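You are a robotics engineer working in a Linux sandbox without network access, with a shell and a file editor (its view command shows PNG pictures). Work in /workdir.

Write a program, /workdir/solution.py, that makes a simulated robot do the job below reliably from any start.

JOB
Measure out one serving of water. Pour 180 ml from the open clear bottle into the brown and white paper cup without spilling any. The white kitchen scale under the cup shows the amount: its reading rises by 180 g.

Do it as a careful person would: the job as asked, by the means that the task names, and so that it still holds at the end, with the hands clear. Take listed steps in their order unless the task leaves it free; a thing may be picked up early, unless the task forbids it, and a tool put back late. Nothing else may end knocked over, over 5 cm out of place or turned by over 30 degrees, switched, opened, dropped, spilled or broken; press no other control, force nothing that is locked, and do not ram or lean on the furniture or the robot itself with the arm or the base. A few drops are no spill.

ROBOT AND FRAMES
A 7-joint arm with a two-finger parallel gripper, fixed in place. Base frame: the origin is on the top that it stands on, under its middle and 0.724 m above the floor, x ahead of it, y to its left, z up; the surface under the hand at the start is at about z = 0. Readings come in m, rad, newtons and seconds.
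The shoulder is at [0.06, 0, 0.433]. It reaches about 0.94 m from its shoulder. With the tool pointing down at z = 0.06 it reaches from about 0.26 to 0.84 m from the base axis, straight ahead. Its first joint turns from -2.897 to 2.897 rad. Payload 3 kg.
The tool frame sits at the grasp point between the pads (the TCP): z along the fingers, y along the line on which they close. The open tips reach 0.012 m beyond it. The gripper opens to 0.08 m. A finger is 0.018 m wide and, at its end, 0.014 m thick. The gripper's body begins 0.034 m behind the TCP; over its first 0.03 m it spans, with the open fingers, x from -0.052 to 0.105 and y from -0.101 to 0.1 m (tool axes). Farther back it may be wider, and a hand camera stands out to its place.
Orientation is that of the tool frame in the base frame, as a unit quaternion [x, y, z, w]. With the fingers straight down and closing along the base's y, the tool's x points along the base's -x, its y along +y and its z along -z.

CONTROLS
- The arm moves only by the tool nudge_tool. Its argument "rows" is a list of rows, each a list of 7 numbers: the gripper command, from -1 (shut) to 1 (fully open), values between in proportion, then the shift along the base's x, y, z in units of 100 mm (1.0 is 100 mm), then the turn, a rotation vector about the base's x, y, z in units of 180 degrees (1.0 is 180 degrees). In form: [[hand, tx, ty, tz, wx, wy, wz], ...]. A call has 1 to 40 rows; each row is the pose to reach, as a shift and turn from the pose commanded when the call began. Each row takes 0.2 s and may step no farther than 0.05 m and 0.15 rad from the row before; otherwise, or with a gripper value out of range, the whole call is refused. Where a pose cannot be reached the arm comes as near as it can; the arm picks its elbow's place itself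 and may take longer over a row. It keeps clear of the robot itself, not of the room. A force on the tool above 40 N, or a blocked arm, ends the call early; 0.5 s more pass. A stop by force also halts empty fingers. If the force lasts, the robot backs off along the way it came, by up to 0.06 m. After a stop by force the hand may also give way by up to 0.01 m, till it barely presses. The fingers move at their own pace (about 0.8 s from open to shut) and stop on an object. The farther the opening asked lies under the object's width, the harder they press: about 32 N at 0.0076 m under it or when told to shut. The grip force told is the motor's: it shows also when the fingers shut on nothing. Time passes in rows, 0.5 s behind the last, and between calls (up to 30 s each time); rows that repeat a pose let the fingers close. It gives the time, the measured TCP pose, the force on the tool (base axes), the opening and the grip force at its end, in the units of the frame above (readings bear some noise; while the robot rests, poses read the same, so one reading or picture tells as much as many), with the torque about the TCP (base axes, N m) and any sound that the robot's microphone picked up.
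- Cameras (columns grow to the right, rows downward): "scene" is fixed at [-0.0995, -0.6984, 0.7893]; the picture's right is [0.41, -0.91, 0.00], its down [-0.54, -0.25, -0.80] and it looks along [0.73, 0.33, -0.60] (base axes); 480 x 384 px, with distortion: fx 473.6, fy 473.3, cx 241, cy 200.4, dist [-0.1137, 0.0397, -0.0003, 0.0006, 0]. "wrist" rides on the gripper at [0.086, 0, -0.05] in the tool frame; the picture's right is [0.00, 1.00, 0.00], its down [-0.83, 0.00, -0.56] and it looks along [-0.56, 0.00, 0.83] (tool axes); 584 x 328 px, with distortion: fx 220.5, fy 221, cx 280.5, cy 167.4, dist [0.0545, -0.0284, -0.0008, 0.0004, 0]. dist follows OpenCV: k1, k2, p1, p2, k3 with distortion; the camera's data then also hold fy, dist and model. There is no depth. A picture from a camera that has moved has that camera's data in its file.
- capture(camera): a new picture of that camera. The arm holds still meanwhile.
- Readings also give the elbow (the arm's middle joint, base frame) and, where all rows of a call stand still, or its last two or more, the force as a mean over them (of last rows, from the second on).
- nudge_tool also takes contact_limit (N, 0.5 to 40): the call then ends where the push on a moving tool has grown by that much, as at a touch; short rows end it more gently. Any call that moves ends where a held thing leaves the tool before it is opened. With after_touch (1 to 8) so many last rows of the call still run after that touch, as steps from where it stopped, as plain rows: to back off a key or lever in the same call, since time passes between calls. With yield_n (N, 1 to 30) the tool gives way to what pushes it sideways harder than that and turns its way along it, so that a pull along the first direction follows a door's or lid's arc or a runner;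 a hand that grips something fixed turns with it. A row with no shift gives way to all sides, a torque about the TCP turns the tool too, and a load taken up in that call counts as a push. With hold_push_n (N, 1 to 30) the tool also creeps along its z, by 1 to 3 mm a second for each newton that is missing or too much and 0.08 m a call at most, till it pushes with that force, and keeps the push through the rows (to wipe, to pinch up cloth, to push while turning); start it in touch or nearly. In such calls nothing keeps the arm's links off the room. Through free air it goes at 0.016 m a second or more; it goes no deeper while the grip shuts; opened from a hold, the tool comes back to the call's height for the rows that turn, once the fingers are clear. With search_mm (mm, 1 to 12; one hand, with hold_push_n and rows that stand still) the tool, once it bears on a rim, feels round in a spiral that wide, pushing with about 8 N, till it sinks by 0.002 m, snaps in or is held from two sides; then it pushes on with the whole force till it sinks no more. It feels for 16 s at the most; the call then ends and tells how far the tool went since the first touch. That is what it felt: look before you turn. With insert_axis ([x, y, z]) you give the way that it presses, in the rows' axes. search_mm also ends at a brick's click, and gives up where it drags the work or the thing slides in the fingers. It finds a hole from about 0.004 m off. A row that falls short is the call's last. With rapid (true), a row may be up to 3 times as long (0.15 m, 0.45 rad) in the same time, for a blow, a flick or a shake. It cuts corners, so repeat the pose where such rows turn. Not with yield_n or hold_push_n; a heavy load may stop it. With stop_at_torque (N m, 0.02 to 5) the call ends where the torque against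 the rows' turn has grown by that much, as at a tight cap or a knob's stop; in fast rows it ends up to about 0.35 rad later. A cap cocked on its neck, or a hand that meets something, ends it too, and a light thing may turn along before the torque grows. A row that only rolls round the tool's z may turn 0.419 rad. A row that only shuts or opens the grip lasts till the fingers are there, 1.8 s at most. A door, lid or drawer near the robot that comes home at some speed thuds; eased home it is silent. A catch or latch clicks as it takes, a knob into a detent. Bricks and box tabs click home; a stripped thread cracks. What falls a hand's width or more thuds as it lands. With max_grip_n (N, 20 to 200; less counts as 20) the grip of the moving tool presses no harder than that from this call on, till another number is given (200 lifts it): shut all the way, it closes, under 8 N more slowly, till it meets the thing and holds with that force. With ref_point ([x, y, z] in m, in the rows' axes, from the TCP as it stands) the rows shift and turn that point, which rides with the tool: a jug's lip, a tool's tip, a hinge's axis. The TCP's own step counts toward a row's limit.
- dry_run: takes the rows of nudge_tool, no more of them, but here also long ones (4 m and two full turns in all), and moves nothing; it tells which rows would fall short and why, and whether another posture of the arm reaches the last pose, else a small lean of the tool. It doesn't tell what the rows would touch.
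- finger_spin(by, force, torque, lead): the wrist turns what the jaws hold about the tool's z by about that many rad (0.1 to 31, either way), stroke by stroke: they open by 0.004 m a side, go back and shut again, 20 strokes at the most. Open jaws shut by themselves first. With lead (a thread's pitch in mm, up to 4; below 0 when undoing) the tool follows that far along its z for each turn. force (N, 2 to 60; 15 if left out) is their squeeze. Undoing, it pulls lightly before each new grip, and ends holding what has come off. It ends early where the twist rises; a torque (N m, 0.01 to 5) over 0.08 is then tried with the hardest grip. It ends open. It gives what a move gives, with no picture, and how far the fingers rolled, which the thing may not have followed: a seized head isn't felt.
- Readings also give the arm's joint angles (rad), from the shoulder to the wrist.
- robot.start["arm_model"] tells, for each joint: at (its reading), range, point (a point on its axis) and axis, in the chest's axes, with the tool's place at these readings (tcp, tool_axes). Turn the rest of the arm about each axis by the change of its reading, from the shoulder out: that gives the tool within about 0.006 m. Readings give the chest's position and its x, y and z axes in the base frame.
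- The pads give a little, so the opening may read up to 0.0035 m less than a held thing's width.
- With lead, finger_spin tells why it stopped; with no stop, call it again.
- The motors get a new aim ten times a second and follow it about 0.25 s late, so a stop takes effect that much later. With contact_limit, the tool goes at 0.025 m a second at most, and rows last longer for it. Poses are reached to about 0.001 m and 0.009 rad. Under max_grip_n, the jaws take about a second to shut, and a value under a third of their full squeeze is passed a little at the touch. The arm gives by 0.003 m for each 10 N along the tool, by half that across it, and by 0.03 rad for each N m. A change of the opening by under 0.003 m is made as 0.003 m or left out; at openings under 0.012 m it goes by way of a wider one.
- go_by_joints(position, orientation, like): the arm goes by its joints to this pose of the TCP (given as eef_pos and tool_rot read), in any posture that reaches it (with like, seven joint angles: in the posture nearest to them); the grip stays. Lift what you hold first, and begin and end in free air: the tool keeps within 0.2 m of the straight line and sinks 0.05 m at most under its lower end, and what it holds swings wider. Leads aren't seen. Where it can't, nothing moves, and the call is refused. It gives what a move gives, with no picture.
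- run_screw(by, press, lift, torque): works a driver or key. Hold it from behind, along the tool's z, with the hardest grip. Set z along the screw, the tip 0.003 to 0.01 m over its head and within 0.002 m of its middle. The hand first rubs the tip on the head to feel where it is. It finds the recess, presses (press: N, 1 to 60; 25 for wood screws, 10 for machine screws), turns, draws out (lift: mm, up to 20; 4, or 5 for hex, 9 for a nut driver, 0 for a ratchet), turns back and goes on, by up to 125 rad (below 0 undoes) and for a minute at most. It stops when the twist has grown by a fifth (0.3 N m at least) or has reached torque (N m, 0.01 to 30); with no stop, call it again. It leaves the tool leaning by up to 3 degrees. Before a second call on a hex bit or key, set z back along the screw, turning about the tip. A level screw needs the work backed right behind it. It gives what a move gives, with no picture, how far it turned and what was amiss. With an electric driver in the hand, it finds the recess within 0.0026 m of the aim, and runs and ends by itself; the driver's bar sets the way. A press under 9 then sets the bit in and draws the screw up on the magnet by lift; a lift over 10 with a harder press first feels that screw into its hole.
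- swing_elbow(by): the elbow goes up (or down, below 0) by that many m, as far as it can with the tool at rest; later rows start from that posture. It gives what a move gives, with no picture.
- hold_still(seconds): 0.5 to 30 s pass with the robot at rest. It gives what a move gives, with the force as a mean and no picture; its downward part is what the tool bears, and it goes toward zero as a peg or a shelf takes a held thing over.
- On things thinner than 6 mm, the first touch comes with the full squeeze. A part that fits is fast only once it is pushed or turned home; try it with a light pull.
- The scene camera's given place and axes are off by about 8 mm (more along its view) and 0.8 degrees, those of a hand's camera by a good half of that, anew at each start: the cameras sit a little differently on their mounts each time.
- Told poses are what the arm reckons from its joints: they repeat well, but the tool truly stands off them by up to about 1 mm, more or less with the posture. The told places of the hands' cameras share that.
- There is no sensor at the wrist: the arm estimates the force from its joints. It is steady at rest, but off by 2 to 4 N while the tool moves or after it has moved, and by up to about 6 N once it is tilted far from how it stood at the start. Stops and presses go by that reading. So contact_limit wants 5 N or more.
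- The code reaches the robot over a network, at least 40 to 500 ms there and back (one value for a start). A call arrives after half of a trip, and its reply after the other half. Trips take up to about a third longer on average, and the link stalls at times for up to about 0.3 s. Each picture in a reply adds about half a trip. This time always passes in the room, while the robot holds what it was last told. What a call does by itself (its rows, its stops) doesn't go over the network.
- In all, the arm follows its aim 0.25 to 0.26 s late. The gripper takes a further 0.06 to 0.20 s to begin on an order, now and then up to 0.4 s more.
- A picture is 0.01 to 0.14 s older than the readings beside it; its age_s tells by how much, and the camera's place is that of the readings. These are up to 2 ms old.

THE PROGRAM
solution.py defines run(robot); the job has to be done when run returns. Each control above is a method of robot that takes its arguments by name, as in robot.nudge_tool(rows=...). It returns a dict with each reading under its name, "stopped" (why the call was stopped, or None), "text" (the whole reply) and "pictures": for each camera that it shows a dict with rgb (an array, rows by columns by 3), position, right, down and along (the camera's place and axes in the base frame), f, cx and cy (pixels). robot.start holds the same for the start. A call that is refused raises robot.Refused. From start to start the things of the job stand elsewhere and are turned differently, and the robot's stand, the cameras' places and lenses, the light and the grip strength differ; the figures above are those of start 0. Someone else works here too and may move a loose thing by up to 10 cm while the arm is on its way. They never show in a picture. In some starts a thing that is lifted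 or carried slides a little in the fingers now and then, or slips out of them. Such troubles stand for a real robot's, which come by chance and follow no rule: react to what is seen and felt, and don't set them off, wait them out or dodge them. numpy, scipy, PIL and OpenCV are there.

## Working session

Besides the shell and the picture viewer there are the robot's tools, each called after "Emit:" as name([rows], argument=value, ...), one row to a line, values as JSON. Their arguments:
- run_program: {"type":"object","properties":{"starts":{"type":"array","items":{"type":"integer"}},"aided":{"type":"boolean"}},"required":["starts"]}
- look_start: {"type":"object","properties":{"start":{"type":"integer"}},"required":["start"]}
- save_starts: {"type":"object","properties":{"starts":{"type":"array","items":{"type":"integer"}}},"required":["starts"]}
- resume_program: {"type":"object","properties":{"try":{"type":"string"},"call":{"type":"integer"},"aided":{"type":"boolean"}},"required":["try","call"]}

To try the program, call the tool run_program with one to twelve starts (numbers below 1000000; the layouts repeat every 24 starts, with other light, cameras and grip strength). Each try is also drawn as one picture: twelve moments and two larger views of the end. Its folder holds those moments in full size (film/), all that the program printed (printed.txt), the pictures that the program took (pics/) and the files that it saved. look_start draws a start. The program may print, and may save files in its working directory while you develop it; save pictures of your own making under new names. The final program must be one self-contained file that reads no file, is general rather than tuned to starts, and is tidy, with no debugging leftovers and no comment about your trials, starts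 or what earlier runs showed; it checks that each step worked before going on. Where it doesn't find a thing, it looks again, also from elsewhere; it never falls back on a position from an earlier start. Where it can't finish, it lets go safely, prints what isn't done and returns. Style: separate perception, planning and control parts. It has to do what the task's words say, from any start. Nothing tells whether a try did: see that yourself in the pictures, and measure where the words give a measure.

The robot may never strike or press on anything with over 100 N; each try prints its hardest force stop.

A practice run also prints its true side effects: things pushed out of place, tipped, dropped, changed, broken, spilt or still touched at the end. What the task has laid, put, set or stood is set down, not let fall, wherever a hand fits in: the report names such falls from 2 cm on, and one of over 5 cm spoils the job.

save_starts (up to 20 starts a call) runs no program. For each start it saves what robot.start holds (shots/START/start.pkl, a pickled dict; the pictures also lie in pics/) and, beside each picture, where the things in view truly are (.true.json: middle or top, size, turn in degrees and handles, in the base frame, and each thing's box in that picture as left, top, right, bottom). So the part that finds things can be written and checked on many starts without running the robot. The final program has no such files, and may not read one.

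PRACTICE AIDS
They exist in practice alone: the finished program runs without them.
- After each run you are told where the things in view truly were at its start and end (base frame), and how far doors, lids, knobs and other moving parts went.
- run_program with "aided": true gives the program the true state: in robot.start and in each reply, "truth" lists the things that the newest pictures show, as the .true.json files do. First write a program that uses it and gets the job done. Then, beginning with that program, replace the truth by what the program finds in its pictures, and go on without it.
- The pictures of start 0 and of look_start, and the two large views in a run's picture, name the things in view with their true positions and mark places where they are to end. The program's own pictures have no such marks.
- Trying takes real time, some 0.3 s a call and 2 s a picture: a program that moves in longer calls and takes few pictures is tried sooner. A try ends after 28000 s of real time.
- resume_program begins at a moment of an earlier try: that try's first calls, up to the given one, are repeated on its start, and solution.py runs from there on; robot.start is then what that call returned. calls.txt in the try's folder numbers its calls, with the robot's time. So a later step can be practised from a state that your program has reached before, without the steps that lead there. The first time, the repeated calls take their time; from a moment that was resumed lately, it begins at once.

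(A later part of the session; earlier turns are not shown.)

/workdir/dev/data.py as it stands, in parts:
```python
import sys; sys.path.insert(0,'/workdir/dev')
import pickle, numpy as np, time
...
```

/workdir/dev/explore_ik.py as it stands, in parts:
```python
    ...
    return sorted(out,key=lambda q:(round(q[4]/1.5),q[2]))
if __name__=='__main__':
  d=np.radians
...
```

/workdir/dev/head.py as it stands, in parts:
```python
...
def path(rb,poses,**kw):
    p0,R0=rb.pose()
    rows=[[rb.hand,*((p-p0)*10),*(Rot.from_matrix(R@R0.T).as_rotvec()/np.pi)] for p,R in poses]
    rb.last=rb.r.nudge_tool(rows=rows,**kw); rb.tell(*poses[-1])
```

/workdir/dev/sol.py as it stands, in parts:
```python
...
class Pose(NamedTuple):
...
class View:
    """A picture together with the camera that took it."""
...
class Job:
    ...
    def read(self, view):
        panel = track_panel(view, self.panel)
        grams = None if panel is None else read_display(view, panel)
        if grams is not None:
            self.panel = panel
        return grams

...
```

View /workdir/runs/007_start0/film.png

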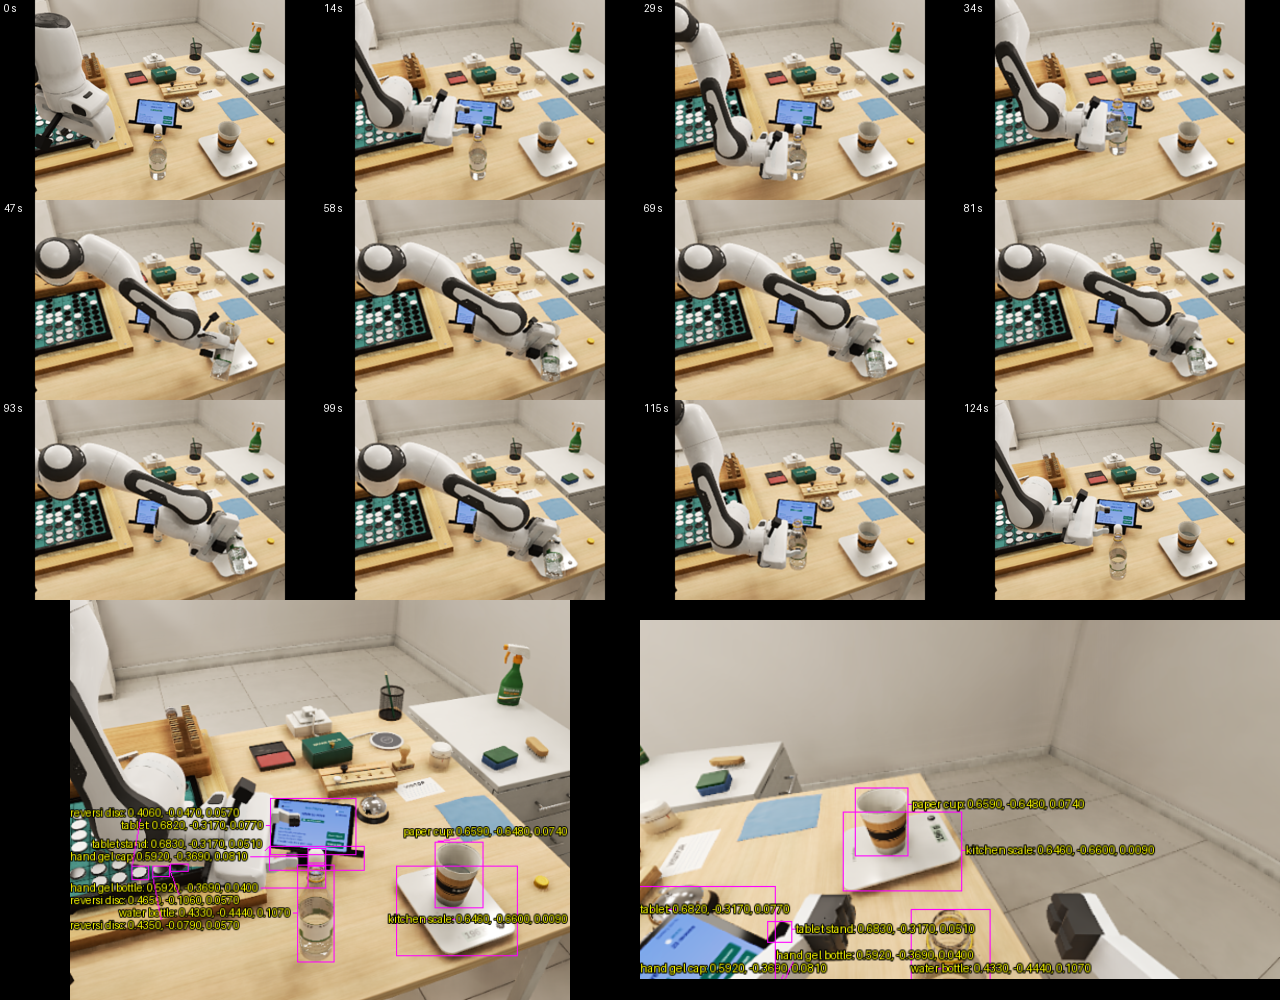

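```bash
cd /workdir/runs && cut -c1-230 007_start0/log.txt | head -150
```

```text
1.1 follow True p [0.1997, -0.3451, 0.3702] q [-1.18, -0.46, -0.01, 2.71, -0.01, 0.9, -1.18] w 0.08  
3.4 swing True p [0.4408, -0.1317, 0.3995] q [-0.67, -0.52, 0.34, 2.69, 0.24, 0.78, -0.22] w 0.08  
  look 0 tilt 0.0 cpu 0.3
    find_cup [0.6597, -0.6496, 0.0]
    track_panel [0.5861, -0.7248, -0.039]
    find_panel [0.5861, -0.7248, -0.039]
    find_bottle [0.433, -0.445, 0.0]
    plan_approach [-1.13, [0.19, -0.02, -0.93, 2.64, -2.7, 1.1, -0.23]]
7.3 follow True p [0.4406, -0.132, 0.3994] q [-0.66, -0.52, 0.34, 2.69, 0.25, 0.78, -0.23] w 0.08  
12.3 swing True p [0.4159, -0.4083, 0.37] q [0.07, -0.02, -0.81, 2.64, -2.69, 1.1, -0.23] w 0.08  
13.7 follow True p [0.4161, -0.4083, 0.2794] q [0.13, 0.4, -0.78, 2.58, -2.59, 1.2, 0.1] w 0.08  
  look 1 tilt 0.0 cpu 2.8
    find_cup [0.657, -0.645, 0.0]
    track_panel [0.5848, -0.719, -0.0393]
    find_panel [0.5848, -0.719, -0.0393]
    find_bottle [0.432, -0.443, 0.0]
23.6 follow True p [0.4154, -0.4065, 0.1138] q [-0.03, 0.96, -0.5, 2.34, -2.39, 1.35, 0.35] w 0.08  
  look 2 tilt 0.0 cpu 5.0
    find_ring [0.086, 0.0002, 0.0429]
26.1 follow True p [0.4314, -0.4418, 0.1135] q [-0.08, 0.99, -0.52, 2.23, -2.44, 1.29, 0.33] w 0.08  
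  look 3 tilt 0.0 cpu 5.0
    find_ring [0.086, 0.0005, 0.0012]
28.7 follow True p [0.4317, -0.4421, 0.1142] q [-0.07, 0.99, -0.53, 2.24, -2.45, 1.29, 0.34] w 0.0604  
  look 4 tilt 0.0 cpu 5.0
    find_ring [0.0858, 0.0002, 0.0034]
30.8 follow True p [0.4315, -0.442, 0.1292] q [-0.06, 0.95, -0.55, 2.26, -2.46, 1.28, 0.33] w 0.0604  
  look 5 tilt 0.0 cpu 5.1
    find_ring [0.0858, 0.0001, 0.0031]
33.9 follow True p [0.4317, -0.4418, 0.2541] q [0.07, 0.57, -0.75, 2.44, -2.59, 1.16, 0.19] w 0.0604  
  look 6 tilt 0.0 cpu 5.1
    find_ring [0.0858, 0.0002, 0.0031]
37.8 follow True p [0.5428, -0.6431, 0.2534] q [-0.34, 1.01, -0.63, 1.52, -2.2, 0.72, -0.17] w 0.0604  
  look 7 tilt 0.0 cpu 5.5
    find_ring [0.0858, 0.0, 0.0031]
    find_cup None
41.0 follow True p [0.5377, -0.6399, 0.2087] q [-0.35, 1.08, -0.66, 1.48, -2.28, 0.58, -0.38] w 0.0605  
  look 8 tilt 20.0 cpu 5.6
    find_ring [0.0858, 0.0002, 0.0029]
44.0 follow True p [0.5357, -0.6448, 0.1702] q [-0.38, 1.17, -0.7, 1.36, -2.38, 0.4, -0.59] w 0.0605  
  look 9 tilt 40.0 cpu 5.6
    find_ring [0.0858, 0.0001, 0.003]
46.6 follow True p [0.5406, -0.6547, 0.1441] q [-0.43, 1.27, -0.72, 1.18, -2.46, 0.24, -0.75] w 0.0605  
  look 10 tilt 55.0 cpu 5.6
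    find_ring [0.0858, 0.0, 0.0031]
48.9 follow True p [0.5384, -0.6614, 0.1384] q [-0.42, 1.34, -0.78, 1.13, -2.47, 0.21, -0.88] w 0.0605  
  look 11 tilt 66.0 cpu 5.7
    find_ring [0.0858, 0.0001, 0.0029]
    track_panel [0.5854, -0.7207, -0.0393]
    read_display 14
tipping [0.657, -0.645, 0.0] -1.3839 -1.2078 0.3491 0.022 0.008 eye [0.09, -0.0013, -0.0491]
50.3 follow True p [0.5378, -0.6632, 0.1373] q [-0.42, 1.35, -0.79, 1.12, -2.48, 0.21, -0.9] w 0.0605  
  look 12 tilt 68.0 cpu 5.7
    track_panel [0.5854, -0.7207, -0.0395]
    read_display 14
    find_ring [0.0859, 0.0001, 0.0027]
51.8 follow True p [0.538, -0.6648, 0.1367] q [-0.42, 1.36, -0.81, 1.1, -2.48, 0.2, -0.93] w 0.0605  
  look 13 tilt 70.0 cpu 5.8
    track_panel [0.5854, -0.7211, -0.0393]
    read_display 14
    find_ring [0.0859, 0.0002, 0.003]
53.3 follow True p [0.5383, -0.666, 0.1387] q [-0.41, 1.37, -0.83, 1.1, -2.46, 0.18, -0.96] w 0.0605  
  look 14 tilt 72.0 cpu 5.8
    track_panel [0.5852, -0.7207, -0.0395]
    read_display 14
    find_ring [0.0858, 0.0004, 0.003]
54.7 follow True p [0.5377, -0.6675, 0.1419] q [-0.41, 1.37, -0.83, 1.09, -2.49, 0.18, -0.97] w 0.0605  
  look 15 tilt 74.0 cpu 5.9
    track_panel [0.5852, -0.7211, -0.0393]
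    read_display 14
    find_ring [0.0858, 0.0004, 0.0031]
56.3 follow True p [0.5374, -0.6688, 0.1443] q [-0.4, 1.38, -0.85, 1.08, -2.48, 0.17, -1.0] w 0.0605  
  look 16 tilt 76.0 cpu 5.9
    track_panel [0.5852, -0.7209, -0.0393]
    read_display 14
    find_ring [0.0858, 0.0002, 0.0026]
57.7 follow True p [0.5375, -0.6703, 0.1474] q [-0.4, 1.39, -0.87, 1.07, -2.46, 0.14, -1.03] w 0.0605  
  look 17 tilt 78.0 cpu 6.0
    track_panel [0.5848, -0.7211, -0.0401]
    read_display 14
    find_ring [0.0858, 0.0002, 0.0028]
59.2 follow True p [0.5371, -0.6715, 0.1495] q [-0.4, 1.39, -0.87, 1.06, -2.49, 0.14, -1.03] w 0.0605  
  look 18 tilt 80.0 cpu 6.1
    track_panel [0.5848, -0.7207, -0.0395]
    read_display 14
    find_ring [0.0858, 0.0002, 0.003]
60.6 follow True p [0.5375, -0.6725, 0.1521] q [-0.4, 1.4, -0.9, 1.06, -2.48, 0.13, -1.06] w 0.0605  
  look 19 tilt 82.0 cpu 6.1
    track_panel [0.585, -0.7205, -0.0397]
    read_display 14
    find_ring [0.0858, 0.0002, 0.0027]
62.1 follow True p [0.5382, -0.6736, 0.1549] q [-0.39, 1.4, -0.9, 1.05, -2.5, 0.13, -1.07] w 0.0605  
  look 20 tilt 84.0 cpu 6.2
    track_panel [0.5852, -0.7211, -0.0397]
    read_display 14
    find_ring [0.0858, 0.0002, 0.0029]
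63.5 follow True p [0.5385, -0.6751, 0.1572] q [-0.4, 1.41, -0.92, 1.03, -2.49, 0.1, -1.1] w 0.0605  
  look 21 tilt 86.0 cpu 6.2
    track_panel [0.585, -0.7209, -0.0397]
    read_display 14
    find_ring [0.0858, 0.0002, 0.003]
65.0 follow True p [0.5389, -0.676, 0.1605] q [-0.4, 1.41, -0.92, 1.03, -2.52, 0.1, -1.11] w 0.0605  
  look 22 tilt 88.0 cpu 6.3
    track_panel [0.5852, -0.7205, -0.0395]
    read_display 25
    find_ring [0.0858, 0.0004, 0.0029]
66.4 follow True p [0.539, -0.6762, 0.161] q [-0.39, 1.41, -0.93, 1.03, -2.51, 0.1, -1.12] w 0.0605  
  look 23 tilt 88.3467 cpu 6.4
    track_panel [0.5852, -0.7209, -0.0397]
    read_display 40
    find_ring [0.0858, 0.0001, 0.0029]
67.9 follow True p [0.539, -0.6764, 0.1603] q [-0.39, 1.41, -0.93, 1.03, -2.51, 0.1, -1.12] w 0.0605  
  look 24 tilt 87.9495 cpu 6.4
    track_panel [0.585, -0.7204, -0.0397]
    read_display 50
    find_ring [0.0859, 0.0008, 0.0029]
69.4 follow True p [0.5394, -0.6765, 0.1617] q [-0.39, 1.42, -0.94, 1.02, -2.5, 0.09, -1.13] w 0.0605  
  look 25 tilt 88.4429 cpu 6.5
    track_panel [0.5852, -0.7211, -0.0395]
    read_display 56
    find_ring [0.0858, 0.0004, 0.0027]
70.8 follow True p [0.5392, -0.6764, 0.1629] q [-0.39, 1.41, -0.93, 1.03, -2.52, 0.1, -1.13] w 0.0605  
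  look 26 tilt 89.5229 cpu 6.6
    track_panel [0.5852, -0.7205, -0.0395]
    read_display 65
    find_ring [0.0858, 0.0004, 0.0029]
72.3 follow True p [0.5399, -0.6769, 0.164] q [-0.39, 1.42, -0.95, 1.02, -2.5, 0.09, -1.14] w 0.0605  
  look 27 tilt 90.0686 cpu 6.6
    track_panel [0.5852, -0.7207, -0.0399]
    read_display 77
    find_ring [0.0858, 0.0002, 0.0029]
73.7 follow True p [0.5399, -0.6769, 0.1639] q [-0.39, 1.42, -0.95, 1.02, -2.5, 0.09, -1.14] w 0.0604  
  look 28 tilt 90.2686 cpu 6.7
    track_panel [0.5852, -0.7205, -0.0397]
    read_display 88
    find_ring [0.0858, 0.0002, 0.0029]
75.2 follow True p [0.5397, -0.677, 0.1645] q [-0.39, 1.42, -0.94, 1.02, -2.53, 0.09, -1.14] w 0.0604  
  look 29 tilt 90.5 cpu 6.8
    track_panel [0.5852, -0.7205, -0.0397]
    read_display 97
    find_ring [0.0858, 0.0004, 0.0027]
76.7 follow True p [0.5398, -0.678, 0.166] q [-0.39, 1.42, -0.95, 1.01, -2.52, 0.08, -1.15] w 0.0604  
  look 30 tilt 91.14 cpu 6.9
    track_panel [0.5846, -0.7211, -0.0399]
    read_display 105
    find_ring [0.0858, 0.0004, 0.0029]
78.2 follow True p [0.5407, -0.6775, 0.1666] q [-0.39, 1.42, -0.95, 1.01, -2.53, 0.08, -1.16] w 0.0604  
  look 31 tilt 91.9267 cpu 7.0
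    track_panel [0.5852, -0.7204, -0.0397]
    read_display 115
    find_ring [0.0858, 0.0004, 0.0027]
```

```bash
cd /workdir && cat > dev/brief.py <<'EOF'
import sys,re
for run in sys.argv[1:]:
    L=open(f'runs/{run}/log.txt').read().splitlines()
    out=[];t=None;tilt=None;pour=[]
    for l in L:
        s=l.strip()
        m=re.match(r'([\d.]+) (follow|swing) (\w+)(.*)',s)
        if m:
            t=float(m[1])
            if m[3]=='False': out.append(s[:420])
            continue
        if s.startswith('look'): tilt=float(s.split()[3]); k=s.split()[1]; continue
        if s.startswith('read_display'): pour.append(f"{t:.0f}s/{tilt:.1f}:{s.split()[1]}"); continue
        if s.startswith(('track_panel','find_ring')):
            if 'None' in s: out.append(f'{t} look {k} tilt {tilt} '+s)
            continue
        out.append(f'{t} '+s[:200])
    print('==',run); print('\n'.join(out)); print(' '.join(pour))
EOF
python3 dev/brief.py 007_start0 007_start7 007_start5 007_start18
```

```text
== 007_start0
3.4 find_cup [0.6597, -0.6496, 0.0]
3.4 find_panel [0.5861, -0.7248, -0.039]
3.4 find_bottle [0.433, -0.445, 0.0]
3.4 plan_approach [-1.13, [0.19, -0.02, -0.93, 2.64, -2.7, 1.1, -0.23]]
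13.7 find_cup [0.657, -0.645, 0.0]
13.7 find_panel [0.5848, -0.719, -0.0393]
13.7 find_bottle [0.432, -0.443, 0.0]
37.8 find_cup None
48.9 tipping [0.657, -0.645, 0.0] -1.3839 -1.2078 0.3491 0.022 0.008 eye [0.09, -0.0013, -0.0491]
123.9 find_bottle [0.432, -0.443, 0.0]
49s/66.0:14 50s/68.0:14 52s/70.0:14 53s/72.0:14 55s/74.0:14 56s/76.0:14 58s/78.0:14 59s/80.0:14 61s/82.0:14 62s/84.0:14 64s/86.0:14 65s/88.0:25 66s/88.3:40 68s/87.9:50 69s/88.4:56 71s/89.5:65 72s/90.1:77 74s/90.3:88 75s/90.5:97 77s/91.1:105 78s/91.9:115 80s/92.4:128 81s/92.3:137 82s/92.9:143 84s/94.0:151 85s/94.7:162 87s/95.0:172 88s/94.8:181 90s/94.3:186 91s/94.0:186 93s/94.5:184 94s/95.1:184 96s/95.8:187 97s/95.7:193 99s/85.7:196
== 007_start7
3.4 find_cup [0.9742, 0.0032, 0.0]
3.4 find_panel [0.9763, -0.1009, -0.0012]
3.4 find_bottle [0.605, 0.031, 0.0]
3.4 plan_approach [-0.2, [1.13, -0.17, -0.95, 2.76, -2.72, 1.18, -0.32]]
13.1 find_cup [0.9791, 0.0097, 0.0]
13.1 find_panel [0.9808, -0.0954, -0.0006]
13.1 find_bottle [0.604, 0.033, 0.0]
35.5 find_cup None
45.2 tipping [0.9791, 0.0097, 0.0] -0.5492 -0.443 0.2618 0.017 0.015 eye [0.0842, 0.0019, -0.0468]
53.9 look 19 tilt 82.0 track_panel None
61.3 look 24 tilt 80.0 track_panel None
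71.3 look 31 tilt 82.0 track_panel None
82.0 look 39 tilt 86.0 track_panel None
87.2 look 42 tilt 80.0 track_panel None
93.5 look 46 tilt 76.0 track_panel None
117.1 find_bottle [0.604, 0.033, 0.0]
45s/66.0:14 46s/68.0:14 47s/70.0:14 48s/72.0:14 50s/74.0:14 51s/76.0:14 52s/78.0:14 53s/80.0:14 55s/72.0:14 58s/74.0:14 59s/76.0:14 60s/78.0:14 63s/70.0:14 66s/72.0:14 67s/74.0:14 68s/76.0:14 69s/78.0:14 70s/80.0:14 73s/72.0:14 76s/74.0:14 77s/76.0:14 78s/78.0:14 79s/80.0:14 80s/82.0:14 81s/84.0:14 84s/76.0:33 86s/78.0:33 89s/70.0:33 91s/72.0:33 92s/74.0:33 95s/66.0:33
== 007_start5
3.8 find_cup [0.6522, -0.6471, 0.0]
3.8 find_panel [0.5805, -0.7212, -0.039]
3.8 find_bottle [0.343, -0.369, 0.0]
3.8 plan_approach [-1.44, [0.05, -0.28, -0.6, 2.92, -2.24, 1.41, -0.45]]
14.1 find_cup [0.6609, -0.6475, 0.0]
14.1 find_panel [0.588, -0.7223, -0.0391]
14.1 find_bottle [0.345, -0.369, 0.0]
41.6 find_cup None
54.3 tipping [0.6609, -0.6475, 0.0] -1.3826 -1.2764 0.2618 0.017 0.015 eye [0.084, 0.0027, -0.0537]
88.1 look 29 tilt 89.5818 track_panel None
96.1 look 31 tilt 88.8586 track_panel None
107.7 look 35 tilt 91.8586 track_panel None
120.9 look 40 tilt 93.3164 track_panel None
130.6 look 43 tilt 91.6986 track_panel None
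138.4 look 45 tilt 91.2786 track_panel None
168.6 find_bottle [0.354, -0.371, 0.0]
54s/66.0:14 56s/68.0:14 58s/70.0:14 60s/72.0:14 62s/74.0:14 64s/76.0:14 66s/78.0:14 68s/80.0:14 69s/82.0:14 71s/84.0:15 73s/85.5:23 75s/86.5:38 77s/86.7:51 79s/87.1:62 81s/87.8:73 82s/88.4:85 84s/89.0:98 86s/89.4:113 91s/79.6:127 98s/78.9:127 104s/88.9:127 106s/90.4:128 110s/81.9:157 115s/89.9:157 117s/91.4:157 119s/92.9:167 123s/83.3:192 129s/91.3:192 133s/81.7:192 141s/81.3:192
== 007_start18
2.6 find_cup [0.6496, -0.642, 0.0]
2.6 find_panel [0.5758, -0.7166, -0.0386]
2.6 find_bottle [0.514, -0.58, 0.0]
2.6 plan_approach [-1.17, [-0.08, 0.5, -0.78, 2.07, -2.64, 0.8, 0.0]]
11.6 find_cup None
11.6 find_bottle [0.519, -0.582, 0.0]
29.1 find_cup None
38.0 tipping [0.6496, -0.642, 0.0] -1.3877 -1.2815 0.2618 0.017 0.015 eye [0.0892, 0.0029, -0.0545]
101.1 find_bottle None
38s/66.0:14 39s/68.0:14 40s/70.0:14 41s/72.0:14 42s/74.0:14 42s/76.0:14 43s/78.0:14 44s/80.0:14 45s/82.0:14 46s/84.0:14 47s/86.0:14 48s/88.0:22 49s/88.0:40 50s/86.0:49 51s/85.8:49 52s/87.3:47 52s/88.8:49 53s/90.2:60 54s/89.5:76 55s/87.6:85 56s/87.3:85 57s/88.8:85 58s/90.3:87 59s/91.8:96 60s/91.5:110 60s/90.1:119 61s/89.8:120 62s/91.3:120 63s/92.8:126 64s/93.3:138 65s/92.4:147 66s/92.1:152 67s/92.9:153 68s/94.4:156 68s/95.6:166 69s/94.9:180 71s/84.9:186 74s/93.4:186 75s/93.9:186 76s/94.4:187 77s/94.6:189 78s/94.5:189 79s/94.9:191 80s/94.9:194 81s/84.9:195
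```

```bash
cd /workdir && ls runs/007_start7/pics | head -8; cat dev/mos.py; cat dev/data.py; cat > dev/looks.py <<'EOF'
import pickle,sys,numpy as np,cv2
sys.path.insert(0,'/workdir/dev')
import sol
def load(run):
    L=pickle.load(open(f'/workdir/runs/{run}/looks.pkl','rb'))
    for l in L:
        v=sol.View.__new__(sol.View); v.__dict__.update(l['view']); v.log=v.log.astype(np.float32); l['view']=v; l['tool']=sol.Pose(*l['tool'])
    return L
def rgb(v): return np.clip(np.exp(v.log)-25,0,255).astype(np.uint8)
def mosaic(ims,cols,path):
    h=max(i.shape[0] for i in ims); w=max(i.shape[1] for i in ims)
    M=np.zeros((h*((len(ims)+cols-1)//cols),w*cols,3),np.uint8)
    for k,i in enumerate(ims): M[k//cols*h:k//cols*h+i.shape[0],k%cols*w:k%cols*w+i.shape[1]]=i
    cv2.imwrite(path,M[...,::-1])
def label(i,t):
    i=np.ascontiguousarray(i); cv2.putText(i,t,(3,14),0,0.5,(255,0,255),1,cv2.LINE_AA); return i
if __name__=='__main__':
    ims=[]
    for a in sys.argv[2:]:
        run,ks=a.split(':'); L=load(run)
        for k in ks.split(','): l=L[int(k)]; ims.append(label(rgb(l['view']),f"{run} {k} t{l['tilt']:.0f}"))
    mosaic(ims,int(sys.argv[1]),'/workdir/dev/m.png')
EOF
python3 dev/looks.py 3 007_start7:11,19,39 007_start5:28,29,45 007_start0:7,8,9 007_start18:1,-1,30
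```

```text
000_scene.json
000_scene.png
000_wrist.json
000_wrist.png
003_wrist.json
003_wrist.png
009_wrist.json
009_wrist.png
import sys,pickle,numpy as np,cv2
def mosaic(ims,cols,path,scale=1):
    h=max(i.shape[0] for i in ims); w=max(i.shape[1] for i in ims)
    rows=(len(ims)+cols-1)//cols; M=np.zeros((rows*h,cols*w,3),np.uint8)
    for k,i in enumerate(ims):
        if i.ndim==2: i=np.dstack([i]*3)
        M[k//cols*h:k//cols*h+i.shape[0],k%cols*w:k%cols*w+i.shape[1]]=i
    if scale!=1: M=cv2.resize(M,None,fx=scale,fy=scale,interpolation=cv2.INTER_CUBIC if scale>1 else cv2.INTER_AREA)
    cv2.imwrite(path,M[...,::-1])
import sys; sys.path.insert(0,'/workdir/dev')
import pickle, numpy as np, time
from mos import mosaic
np.set_printoptions(precision=2,suppress=True,linewidth=220)
STARTS=(1,2,3,4,5,9,10,11,14,18,20,22)
def load(s):
    S=pickle.load(open(f'/workdir/runs/006_start{s}/shots.pkl','rb'))
    st=pickle.load(open(f'/workdir/shots/{s}/start.pkl','rb'))
    T={t['name']:t for x in S[:4] for t in x['truth']}
    return st,S,T
from scipy.spatial.transform import Rotation
def tool(r): return np.array(r['eef_pos']),Rotation.from_quat(r['tool_rot']).as_matrix()
def handeye(st):
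    p,R=tool(st); w=st['pictures']['wrist']
    return (w['position']-p)@R, np.array([w['right'],w['down'],w['along']])@R
```

View /workdir/dev/m.png

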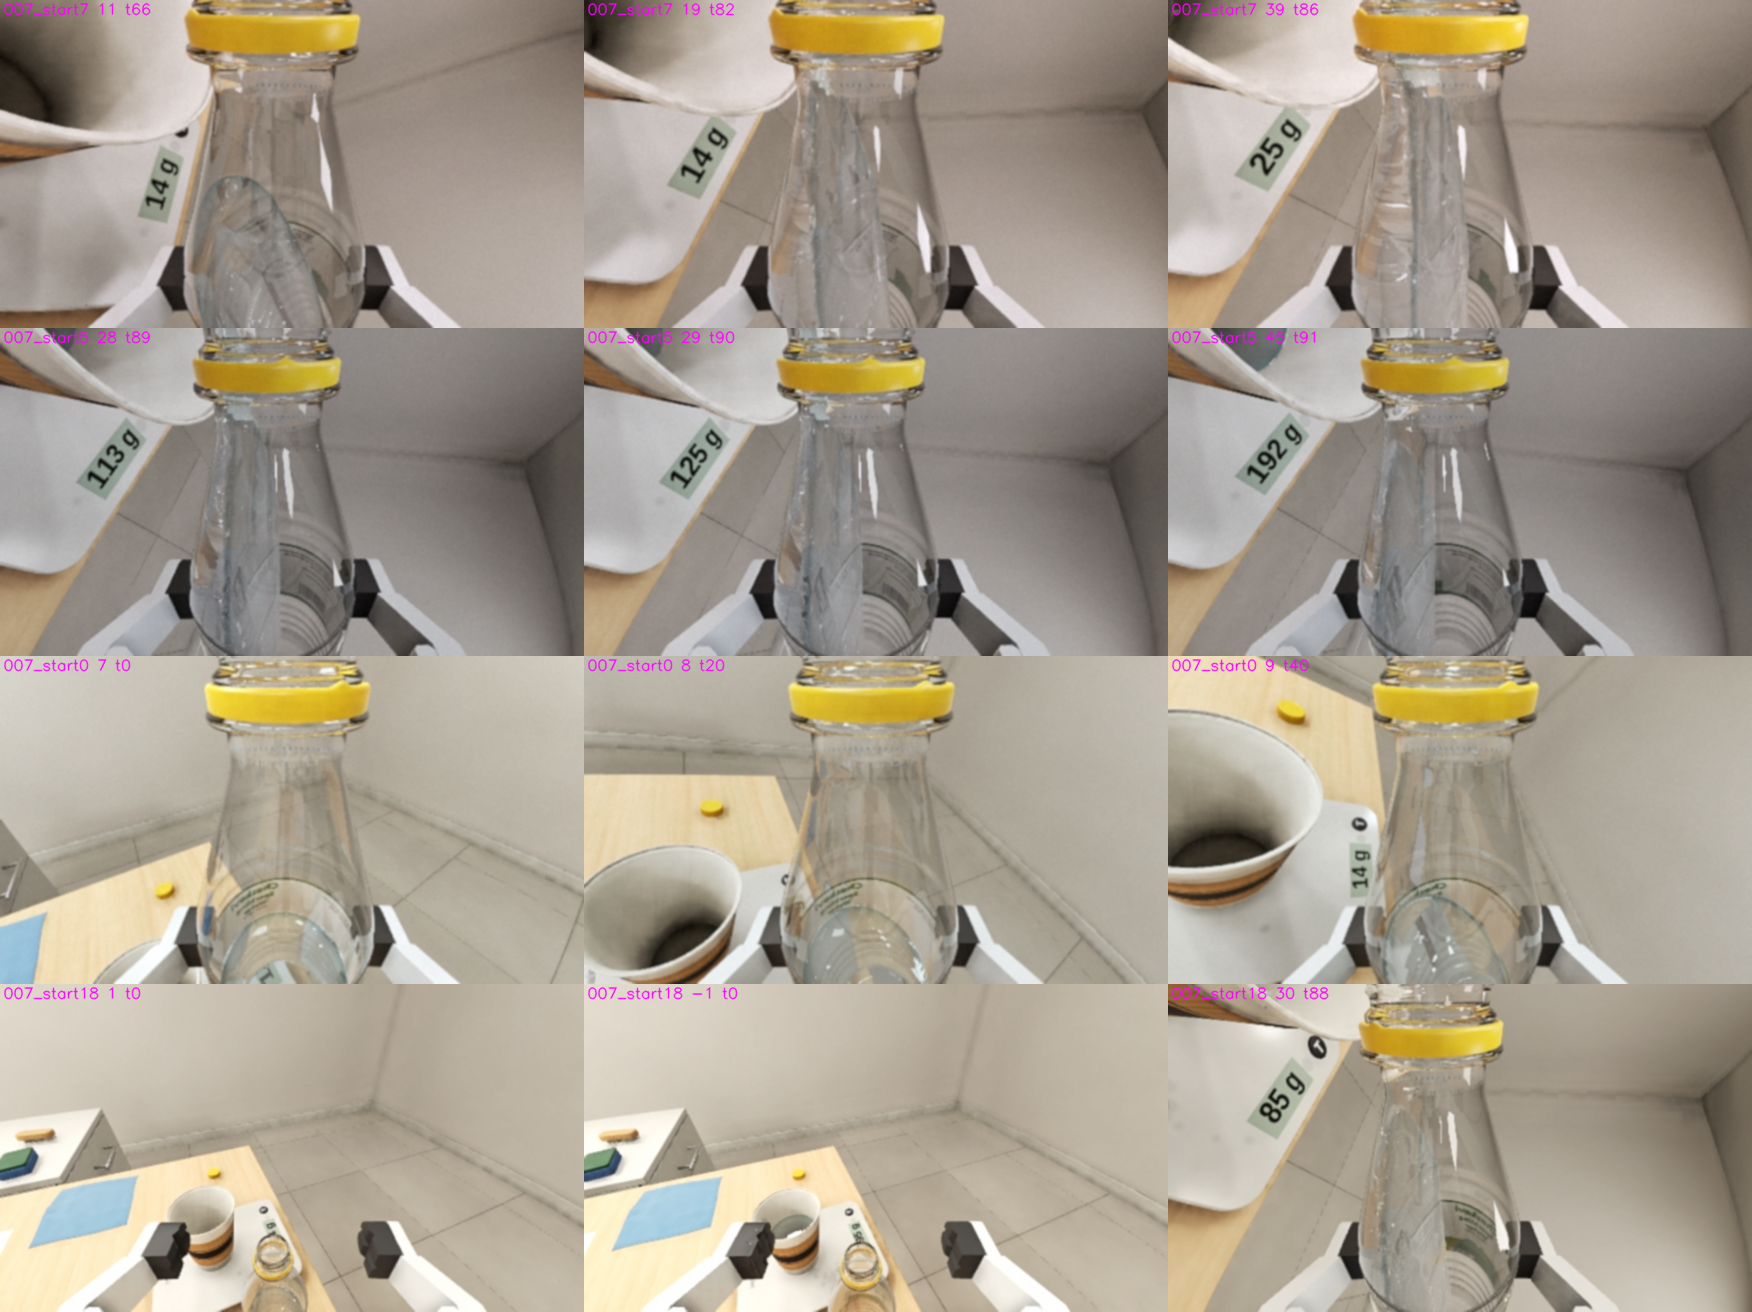

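```bash
cd /workdir/runs && grep -v -e track_panel -e read_display 007_start5/log.txt | cut -c1-150 | (head -42; echo ...; tail -32)
```

```text
1.1 follow True p [0.1894, -0.4557, 0.3856] q [-1.26, -0.16, -0.03, 2.38, -0.01, 0.92, -1.29] w 0.0799  
3.8 swing True p [0.1266, -0.4421, 0.4] q [-1.42, -0.34, -0.0, 2.57, 0.03, 0.74, -0.15] w 0.0799  
  look 0 tilt 0.0 cpu 0.3
    find_cup [0.6522, -0.6471, 0.0]
    find_panel [0.5805, -0.7212, -0.039]
    find_bottle [0.343, -0.369, 0.0]
    plan_approach [-1.44, [0.05, -0.28, -0.6, 2.92, -2.24, 1.41, -0.45]]
8.3 follow True p [0.1268, -0.4421, 0.4] q [-1.42, -0.34, -0.0, 2.57, 0.03, 0.74, -0.15] w 0.0799  
12.5 swing True p [0.3382, -0.3289, 0.3699] q [0.01, -0.27, -0.56, 2.92, -2.23, 1.41, -0.44] w 0.0799  
14.1 follow True p [0.3379, -0.329, 0.2801] q [0.06, 0.18, -0.52, 2.83, -2.14, 1.41, -0.09] w 0.0799  
  look 1 tilt 0.0 cpu 2.9
    find_cup [0.6609, -0.6475, 0.0]
    find_panel [0.588, -0.7223, -0.0391]
    find_bottle [0.345, -0.369, 0.0]
24.3 follow True p [0.3399, -0.3294, 0.1194] q [-0.0, 0.84, -0.33, 2.52, -1.97, 1.42, 0.26] w 0.0799  
  look 2 tilt 0.0 cpu 5.1
    find_ring [0.081, -0.0004, 0.042]
27.2 follow True p [0.3456, -0.3672, 0.1194] q [-0.05, 0.86, -0.38, 2.46, -2.05, 1.37, 0.26] w 0.0799  
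  look 3 tilt 0.0 cpu 5.1
    find_ring [0.0813, 0.0006, 0.0012]
30.4 follow True p [0.3453, -0.3672, 0.1196] q [-0.05, 0.86, -0.38, 2.46, -2.05, 1.37, 0.26] w 0.0611  
  look 4 tilt 0.0 cpu 5.1
    find_ring [0.0813, -0.0008, 0.0018]
32.6 follow True p [0.3454, -0.3668, 0.1347] q [-0.04, 0.81, -0.4, 2.49, -2.06, 1.37, 0.24] w 0.0614  
  look 5 tilt 0.0 cpu 5.2
    find_ring [0.0813, -0.0008, 0.0016]
36.1 follow True p [0.3451, -0.367, 0.2594] q [0.05, 0.33, -0.59, 2.72, -2.2, 1.34, -0.01] w 0.0607  
  look 6 tilt 0.0 cpu 5.2
    find_ring [0.0811, -0.0008, 0.0016]
41.6 follow True p [0.5496, -0.63, 0.2592] q [-0.39, 0.94, -0.53, 1.56, -2.23, 0.79, -0.22] w 0.0607  
  look 7 tilt 0.0 cpu 5.6
    find_ring [0.0796, -0.0006, 0.0024]
    find_cup None
45.1 follow True p [0.5461, -0.6306, 0.2148] q [-0.38, 1.03, -0.57, 1.51, -2.25, 0.68, -0.48] w 0.0596  
  look 8 tilt 20.0 cpu 5.7
    find_ring [0.0791, -0.0002, 0.004]
48.6 follow True p [0.5475, -0.6369, 0.175] q [-0.39, 1.13, -0.61, 1.41, -2.31, 0.56, -0.73] w 0.0596  
  look 9 tilt 40.0 cpu 5.7
    find_ring [0.0791, -0.0002, 0.0039]
51.7 follow True p [0.5534, -0.6462, 0.1486] q [-0.42, 1.23, -0.65, 1.27, -2.31, 0.42, -0.96] w 0.0592  
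  look 10 tilt 55.0 cpu 5.8
    find_ring [0.0791, -0.0002, 0.004]
...
    find_ring [0.0792, 0.0, 0.0038]
120.9 follow True p [0.5523, -0.6617, 0.1687] q [-0.35, 1.32, -0.86, 1.18, -2.28, 0.25, -1.51] w 0.0592  
  look 40 tilt 93.3164 cpu 7.6
123.2 follow True p [0.5506, -0.6581, 0.1552] q [-0.37, 1.31, -0.8, 1.2, -2.28, 0.31, -1.36] w 0.0592  
  look 41 tilt 83.3164 cpu 7.6
127.6 follow True p [0.5523, -0.6616, 0.1643] q [-0.36, 1.33, -0.84, 1.18, -2.26, 0.27, -1.48] w 0.0592  
128.8 follow True p [0.5522, -0.6616, 0.1652] q [-0.36, 1.32, -0.84, 1.18, -2.29, 0.26, -1.47] w 0.0592  
  look 42 tilt 91.2786 cpu 7.7
    find_ring [0.0792, -0.0002, 0.0038]
130.6 follow True p [0.552, -0.6615, 0.166] q [-0.36, 1.32, -0.85, 1.18, -2.28, 0.26, -1.48] w 0.0592  
  look 43 tilt 91.6986 cpu 7.7
132.9 follow True p [0.5497, -0.6573, 0.1535] q [-0.39, 1.29, -0.76, 1.21, -2.3, 0.33, -1.35] w 0.0592  
  look 44 tilt 81.6986 cpu 7.8
137.2 follow True p [0.5518, -0.6609, 0.1649] q [-0.37, 1.31, -0.82, 1.19, -2.28, 0.28, -1.49] w 0.0592  
138.4 follow True p [0.5525, -0.6618, 0.1658] q [-0.37, 1.31, -0.82, 1.18, -2.28, 0.27, -1.5] w 0.0592  
  look 45 tilt 91.2786 cpu 7.8
140.6 follow True p [0.5498, -0.6578, 0.1526] q [-0.39, 1.3, -0.76, 1.21, -2.3, 0.33, -1.35] w 0.0592  
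  look 46 tilt 81.2786 cpu 7.9
150.8 follow True p [0.5493, -0.6305, 0.2618] q [-0.38, 0.95, -0.54, 1.56, -2.23, 0.81, -0.22] w 0.0592  
155.2 follow True p [0.3449, -0.3671, 0.2619] q [0.07, 0.35, -0.59, 2.72, -2.18, 1.37, -0.0] w 0.0592  
  look 47 tilt 0.0 cpu 8.0
    find_ring [0.0791, -0.0004, 0.004]
158.0 follow True p [0.3455, -0.3672, 0.1817] q [0.01, 0.67, -0.47, 2.58, -2.08, 1.38, 0.18] w 0.0592  
  look 48 tilt 0.0 cpu 8.0
    find_ring [0.0791, -0.0004, 0.0041]
160.5 follow True p [0.3454, -0.3672, 0.1341] q [-0.02, 0.84, -0.4, 2.48, -2.04, 1.39, 0.24] w 0.0592  
162.3 follow True p [0.3453, -0.3671, 0.122] q [-0.03, 0.88, -0.39, 2.45, -2.03, 1.39, 0.26] w 0.0592  
164.7 follow True p [0.3453, -0.367, 0.122] q [-0.03, 0.88, -0.39, 2.45, -2.03, 1.39, 0.26] w 0.0799  
166.4 follow True p [0.3403, -0.3316, 0.1218] q [0.02, 0.86, -0.34, 2.51, -1.95, 1.43, 0.26] w 0.0799  
168.6 follow True p [0.3401, -0.3308, 0.2807] q [0.12, 0.21, -0.57, 2.81, -2.12, 1.42, -0.08] w 0.0799  
  look 49 tilt 0.0 cpu 8.1
    find_bottle [0.354, -0.371, 0.0]
```

```bash
cd /workdir/runs && tail -22 007_start5/calls.txt | cut -c1-260; ls 007_start5 007_start5/film
```

```text
98 130.6 s nudge_tool
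99 131.1 s capture
100 132.9 s nudge_tool
101 134.8 s hold_still
102 135.3 s capture
103 137.2 s nudge_tool
104 138.4 s nudge_tool
105 138.8 s capture
106 140.6 s nudge_tool
107 142.6 s hold_still
108 143.0 s capture
109 150.8 s nudge_tool
110 155.2 s nudge_tool
111 155.6 s capture
112 158.0 s nudge_tool
113 158.5 s capture
114 160.5 s nudge_tool
115 162.3 s nudge_tool
116 164.7 s nudge_tool
117 166.4 s nudge_tool
118 168.6 s nudge_tool
119 169.0 s capture
007_start5:
calls.txt
film
film.png
log.txt
looks.pkl
pics
printed.txt
solution.py

007_start5/film:
00_0s.png
01_14s.png
02_36s.png
03_49s.png
04_60s.png
05_77s.png
06_88s.png
07_106s.png
08_119s.png
09_133s.png
10_161s.png
11_170s.png
```

```bash
cd /workdir && python3 dev/looks.py 3 007_start5:1,3,4,6,7,8,47,48,49
```

```text
(no output)
```

View /workdir/dev/m.png

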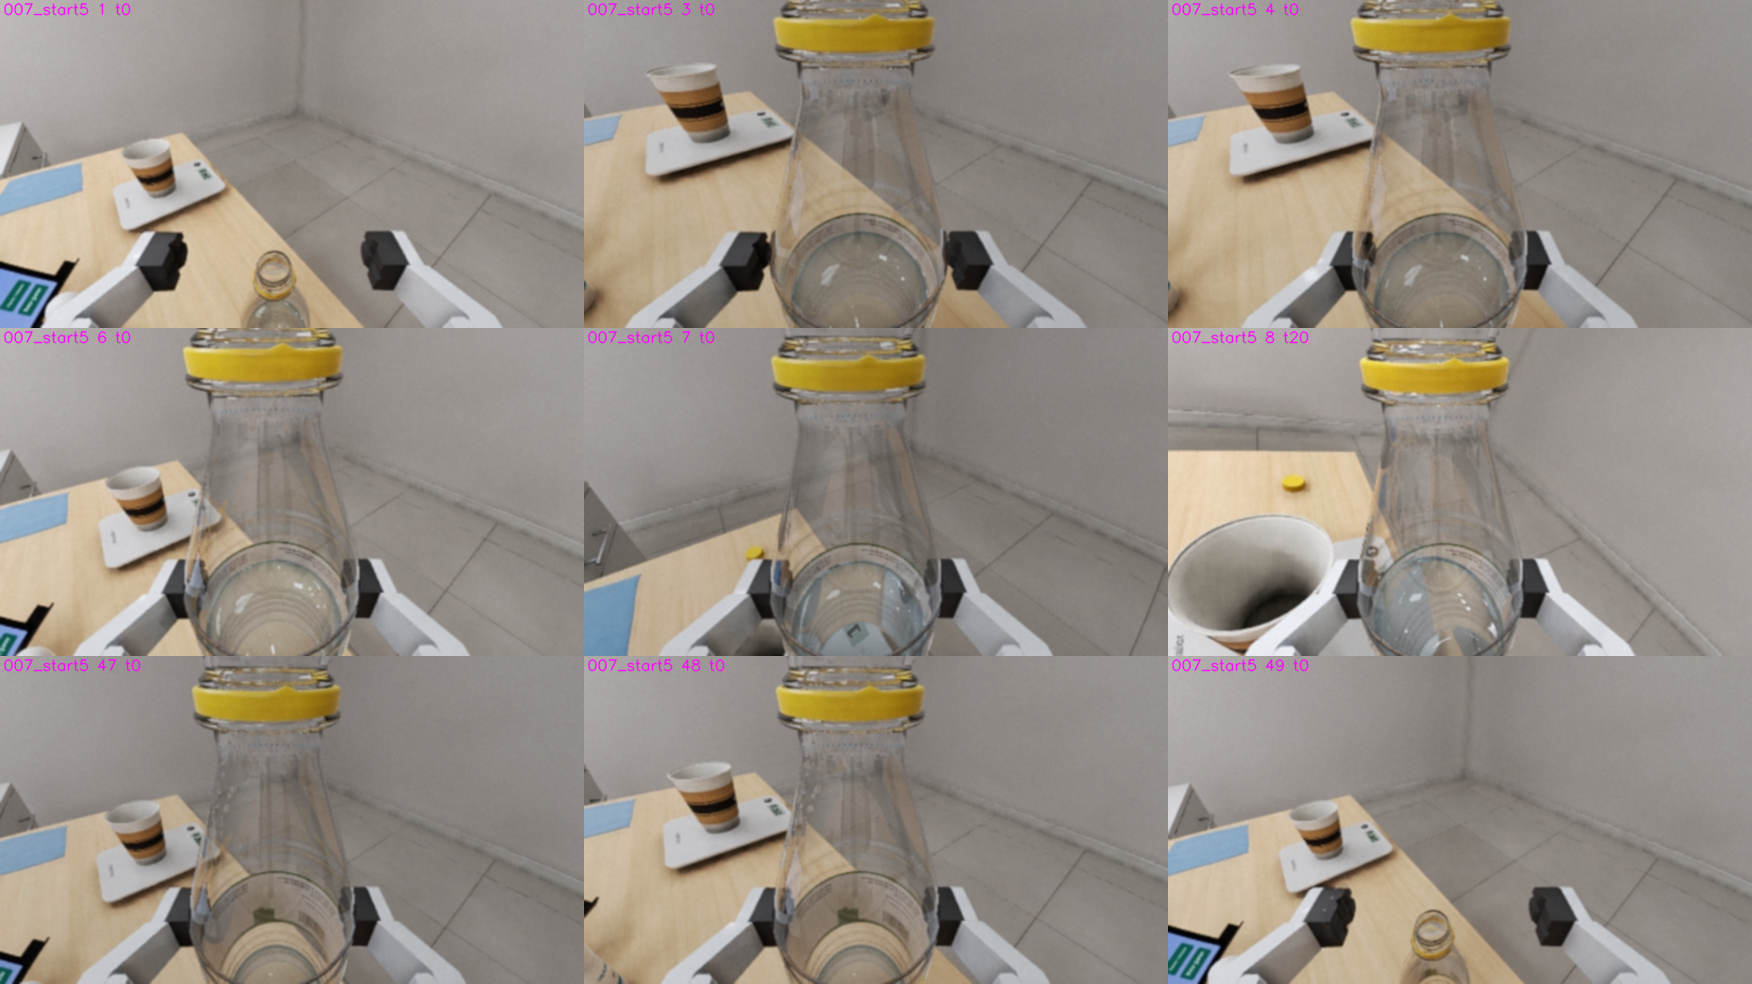

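```bash
cd /workdir && cat > solution.py <<'EOF'
import numpy as np
def show(tag,robot,r):
    c=robot.capture(camera='scene'); robot.capture(camera='wrist')
    b=[t for t in c['truth'] if t['name']=='water bottle']
    print(tag,r['time'],r['eef_pos'],r['wrist_force'],r['wrist_torque'],r['width'],r['grasp_force'],[{k:v for k,v in t.items() if k not in('name','box','size')} for t in b])
def run(robot):
    show('start',robot,robot.hold_still(seconds=0.5))
    r=robot.nudge_tool(rows=[[-1,0,0,-0.04*k,0,0,0] for k in (1,2,3)]+[[-1,0,0,-0.125,0,0,0]],contact_limit=10); show('down',robot,r)
    for w in (0.064,0.068,0.074,0.08):
        r=robot.nudge_tool(rows=[[w/0.04-1,0,0,0,0,0,0]]*4); show(w,robot,r)
    for k in range(3):
        r=robot.nudge_tool(rows=[[1,-0.017,0.12,0,0,0,0]]); show('back',robot,r)
EOF
```

```text
(no output)
```

Emit:
resume_program(try="007_start5", call=114, aided=true)

```text
start 5: the program ran to its end; ended at 187 s after 27 calls; force stops 0; side effects: none; picture: runs/008_start5/film.png
truly, at the start (base frame, m): water bottle middle [0.345, -0.369, 0.107], turned -159.0 degrees; paper cup middle [0.659, -0.647, 0.074], turned -45.0 degrees
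truly, at the end (base frame, m): water bottle middle [0.348, -0.371, 0.107], turned -157.0 degrees; paper cup middle [0.659, -0.647, 0.074], turned -45.0 degrees; hand gel cap middle [0.593, -0.368, 0.081], turned -25.0 degrees; reversi disc middle [0.498, -0.136, 0.057], turned 133.0 degrees; reversi disc middle [0.465, -0.106, 0.057], turned 96.0 degrees; hand gel bottle middle [0.593, -0.368, 0.04], turned -25.0 degrees; reversi disc middle [0.435, -0.079, 0.057], turned 22.0 degrees; reversi disc middle [0.527, -0.108, 0.057], turned -32.0 degrees; reversi disc middle [0.406, -0.047, 0.057], turned -15.0 degrees; reversi disc middle [0.496, -0.079, 0.057], turned 59.0 degrees; reversi disc middle [0.465, -0.045, 0.057], turned -89.0 degrees; reversi disc middle [0.374, -0.019, 0.057], turned -126.0 degrees; reversi disc middle [0.434, -0.017, 0.057], turned 160.0 degrees; reversi disc middle [0.556, -0.075, 0.057], turned -69.0 degrees; reversi disc middle [0.525, -0.048, 0.057], turned -52.0 degrees; tablet middle [0.682, -0.317, 0.077], turned -73.0 degrees
start 162.0 [0.3451, -0.367, 0.1335] [0.2, -1.7, -1.7] [0.02, -0.01, -0.05] 0.0592 24.6 [{'centre': [0.345, -0.37, 0.119], 'yaw': -158.0, 'tilt': 2, 'foot_top_z': [0.011, 0.226]}]
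down 165.1 [0.3453, -0.3673, 0.1218] [1.8, -2.2, 0.2] [0.03, -0.01, -0.29] 0.0592 24.8 [{'centre': [0.346, -0.37, 0.107], 'yaw': -158.0, 'tilt': 2, 'foot_top_z': [-0.001, 0.215]}]
0.064 168.4 [0.3452, -0.3673, 0.1217] [2.1, -1.9, 0.7] [-0.01, -0.03, -0.25] 0.0644 0.6 [{'centre': [0.347, -0.371, 0.107], 'yaw': -157.0, 'tilt': 1, 'foot_top_z': [0.0, 0.214]}]
0.068 171.6 [0.3453, -0.3673, 0.1217] [1.7, -2.0, -0.1] [-0.02, -0.03, -0.26] 0.0681 0.1 [{'centre': [0.348, -0.371, 0.107], 'yaw': -157.0, 'tilt': 0, 'foot_top_z': [0.0, 0.213]}]
0.074 174.8 [0.3453, -0.3673, 0.1217] [1.7, -1.9, 0.1] [0.0, -0.01, -0.28] 0.0744 0.1 [{'centre': [0.348, -0.371, 0.107], 'yaw': -157.0, 'tilt': 0, 'foot_top_z': [0.0, 0.213]}]
0.08 178.2 [0.3453, -0.3673, 0.1216] [1.7, -1.9, 0.3] [0.0, -0.01, -0.28] 0.0799 0.1 [{'centre': [0.348, -0.371, 0.107], 'yaw': -157.0, 'tilt': 0, 'foot_top_z': [0.0, 0.213]}]
back 180.7 [0.3432, -0.3553, 0.122] [1.2, -4.3, -1.1] [-0.1, 0.02, -0.27] 0.0799 0.1 [{'centre': [0.348, -0.371, 0.107], 'yaw': -157.0, 'tilt': 0, 'foot_top_z': [0.0, 0.213]}]
back 183.3 [0.342, -0.3433, 0.1219] [1.8, -3.1, -2.1] [-0.19, 0.01, -0.23] 0.0799 0.1 [{'centre': [0.348, -0.371, 0.107], 'yaw': -157.0, 'tilt': 0, 'foot_top_z': [0.0, 0.213]}]
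back 185.8 [0.3399, -0.3316, 0.1218] [0.7, -3.4, -1.0] [-0.14, -0.01, -0.18] 0.0799 0.0 [{'centre': [0.348, -0.371, 0.107], 'yaw': -157.0, 'tilt': 0, 'foot_top_z': [0.0, 0.213]}]
```

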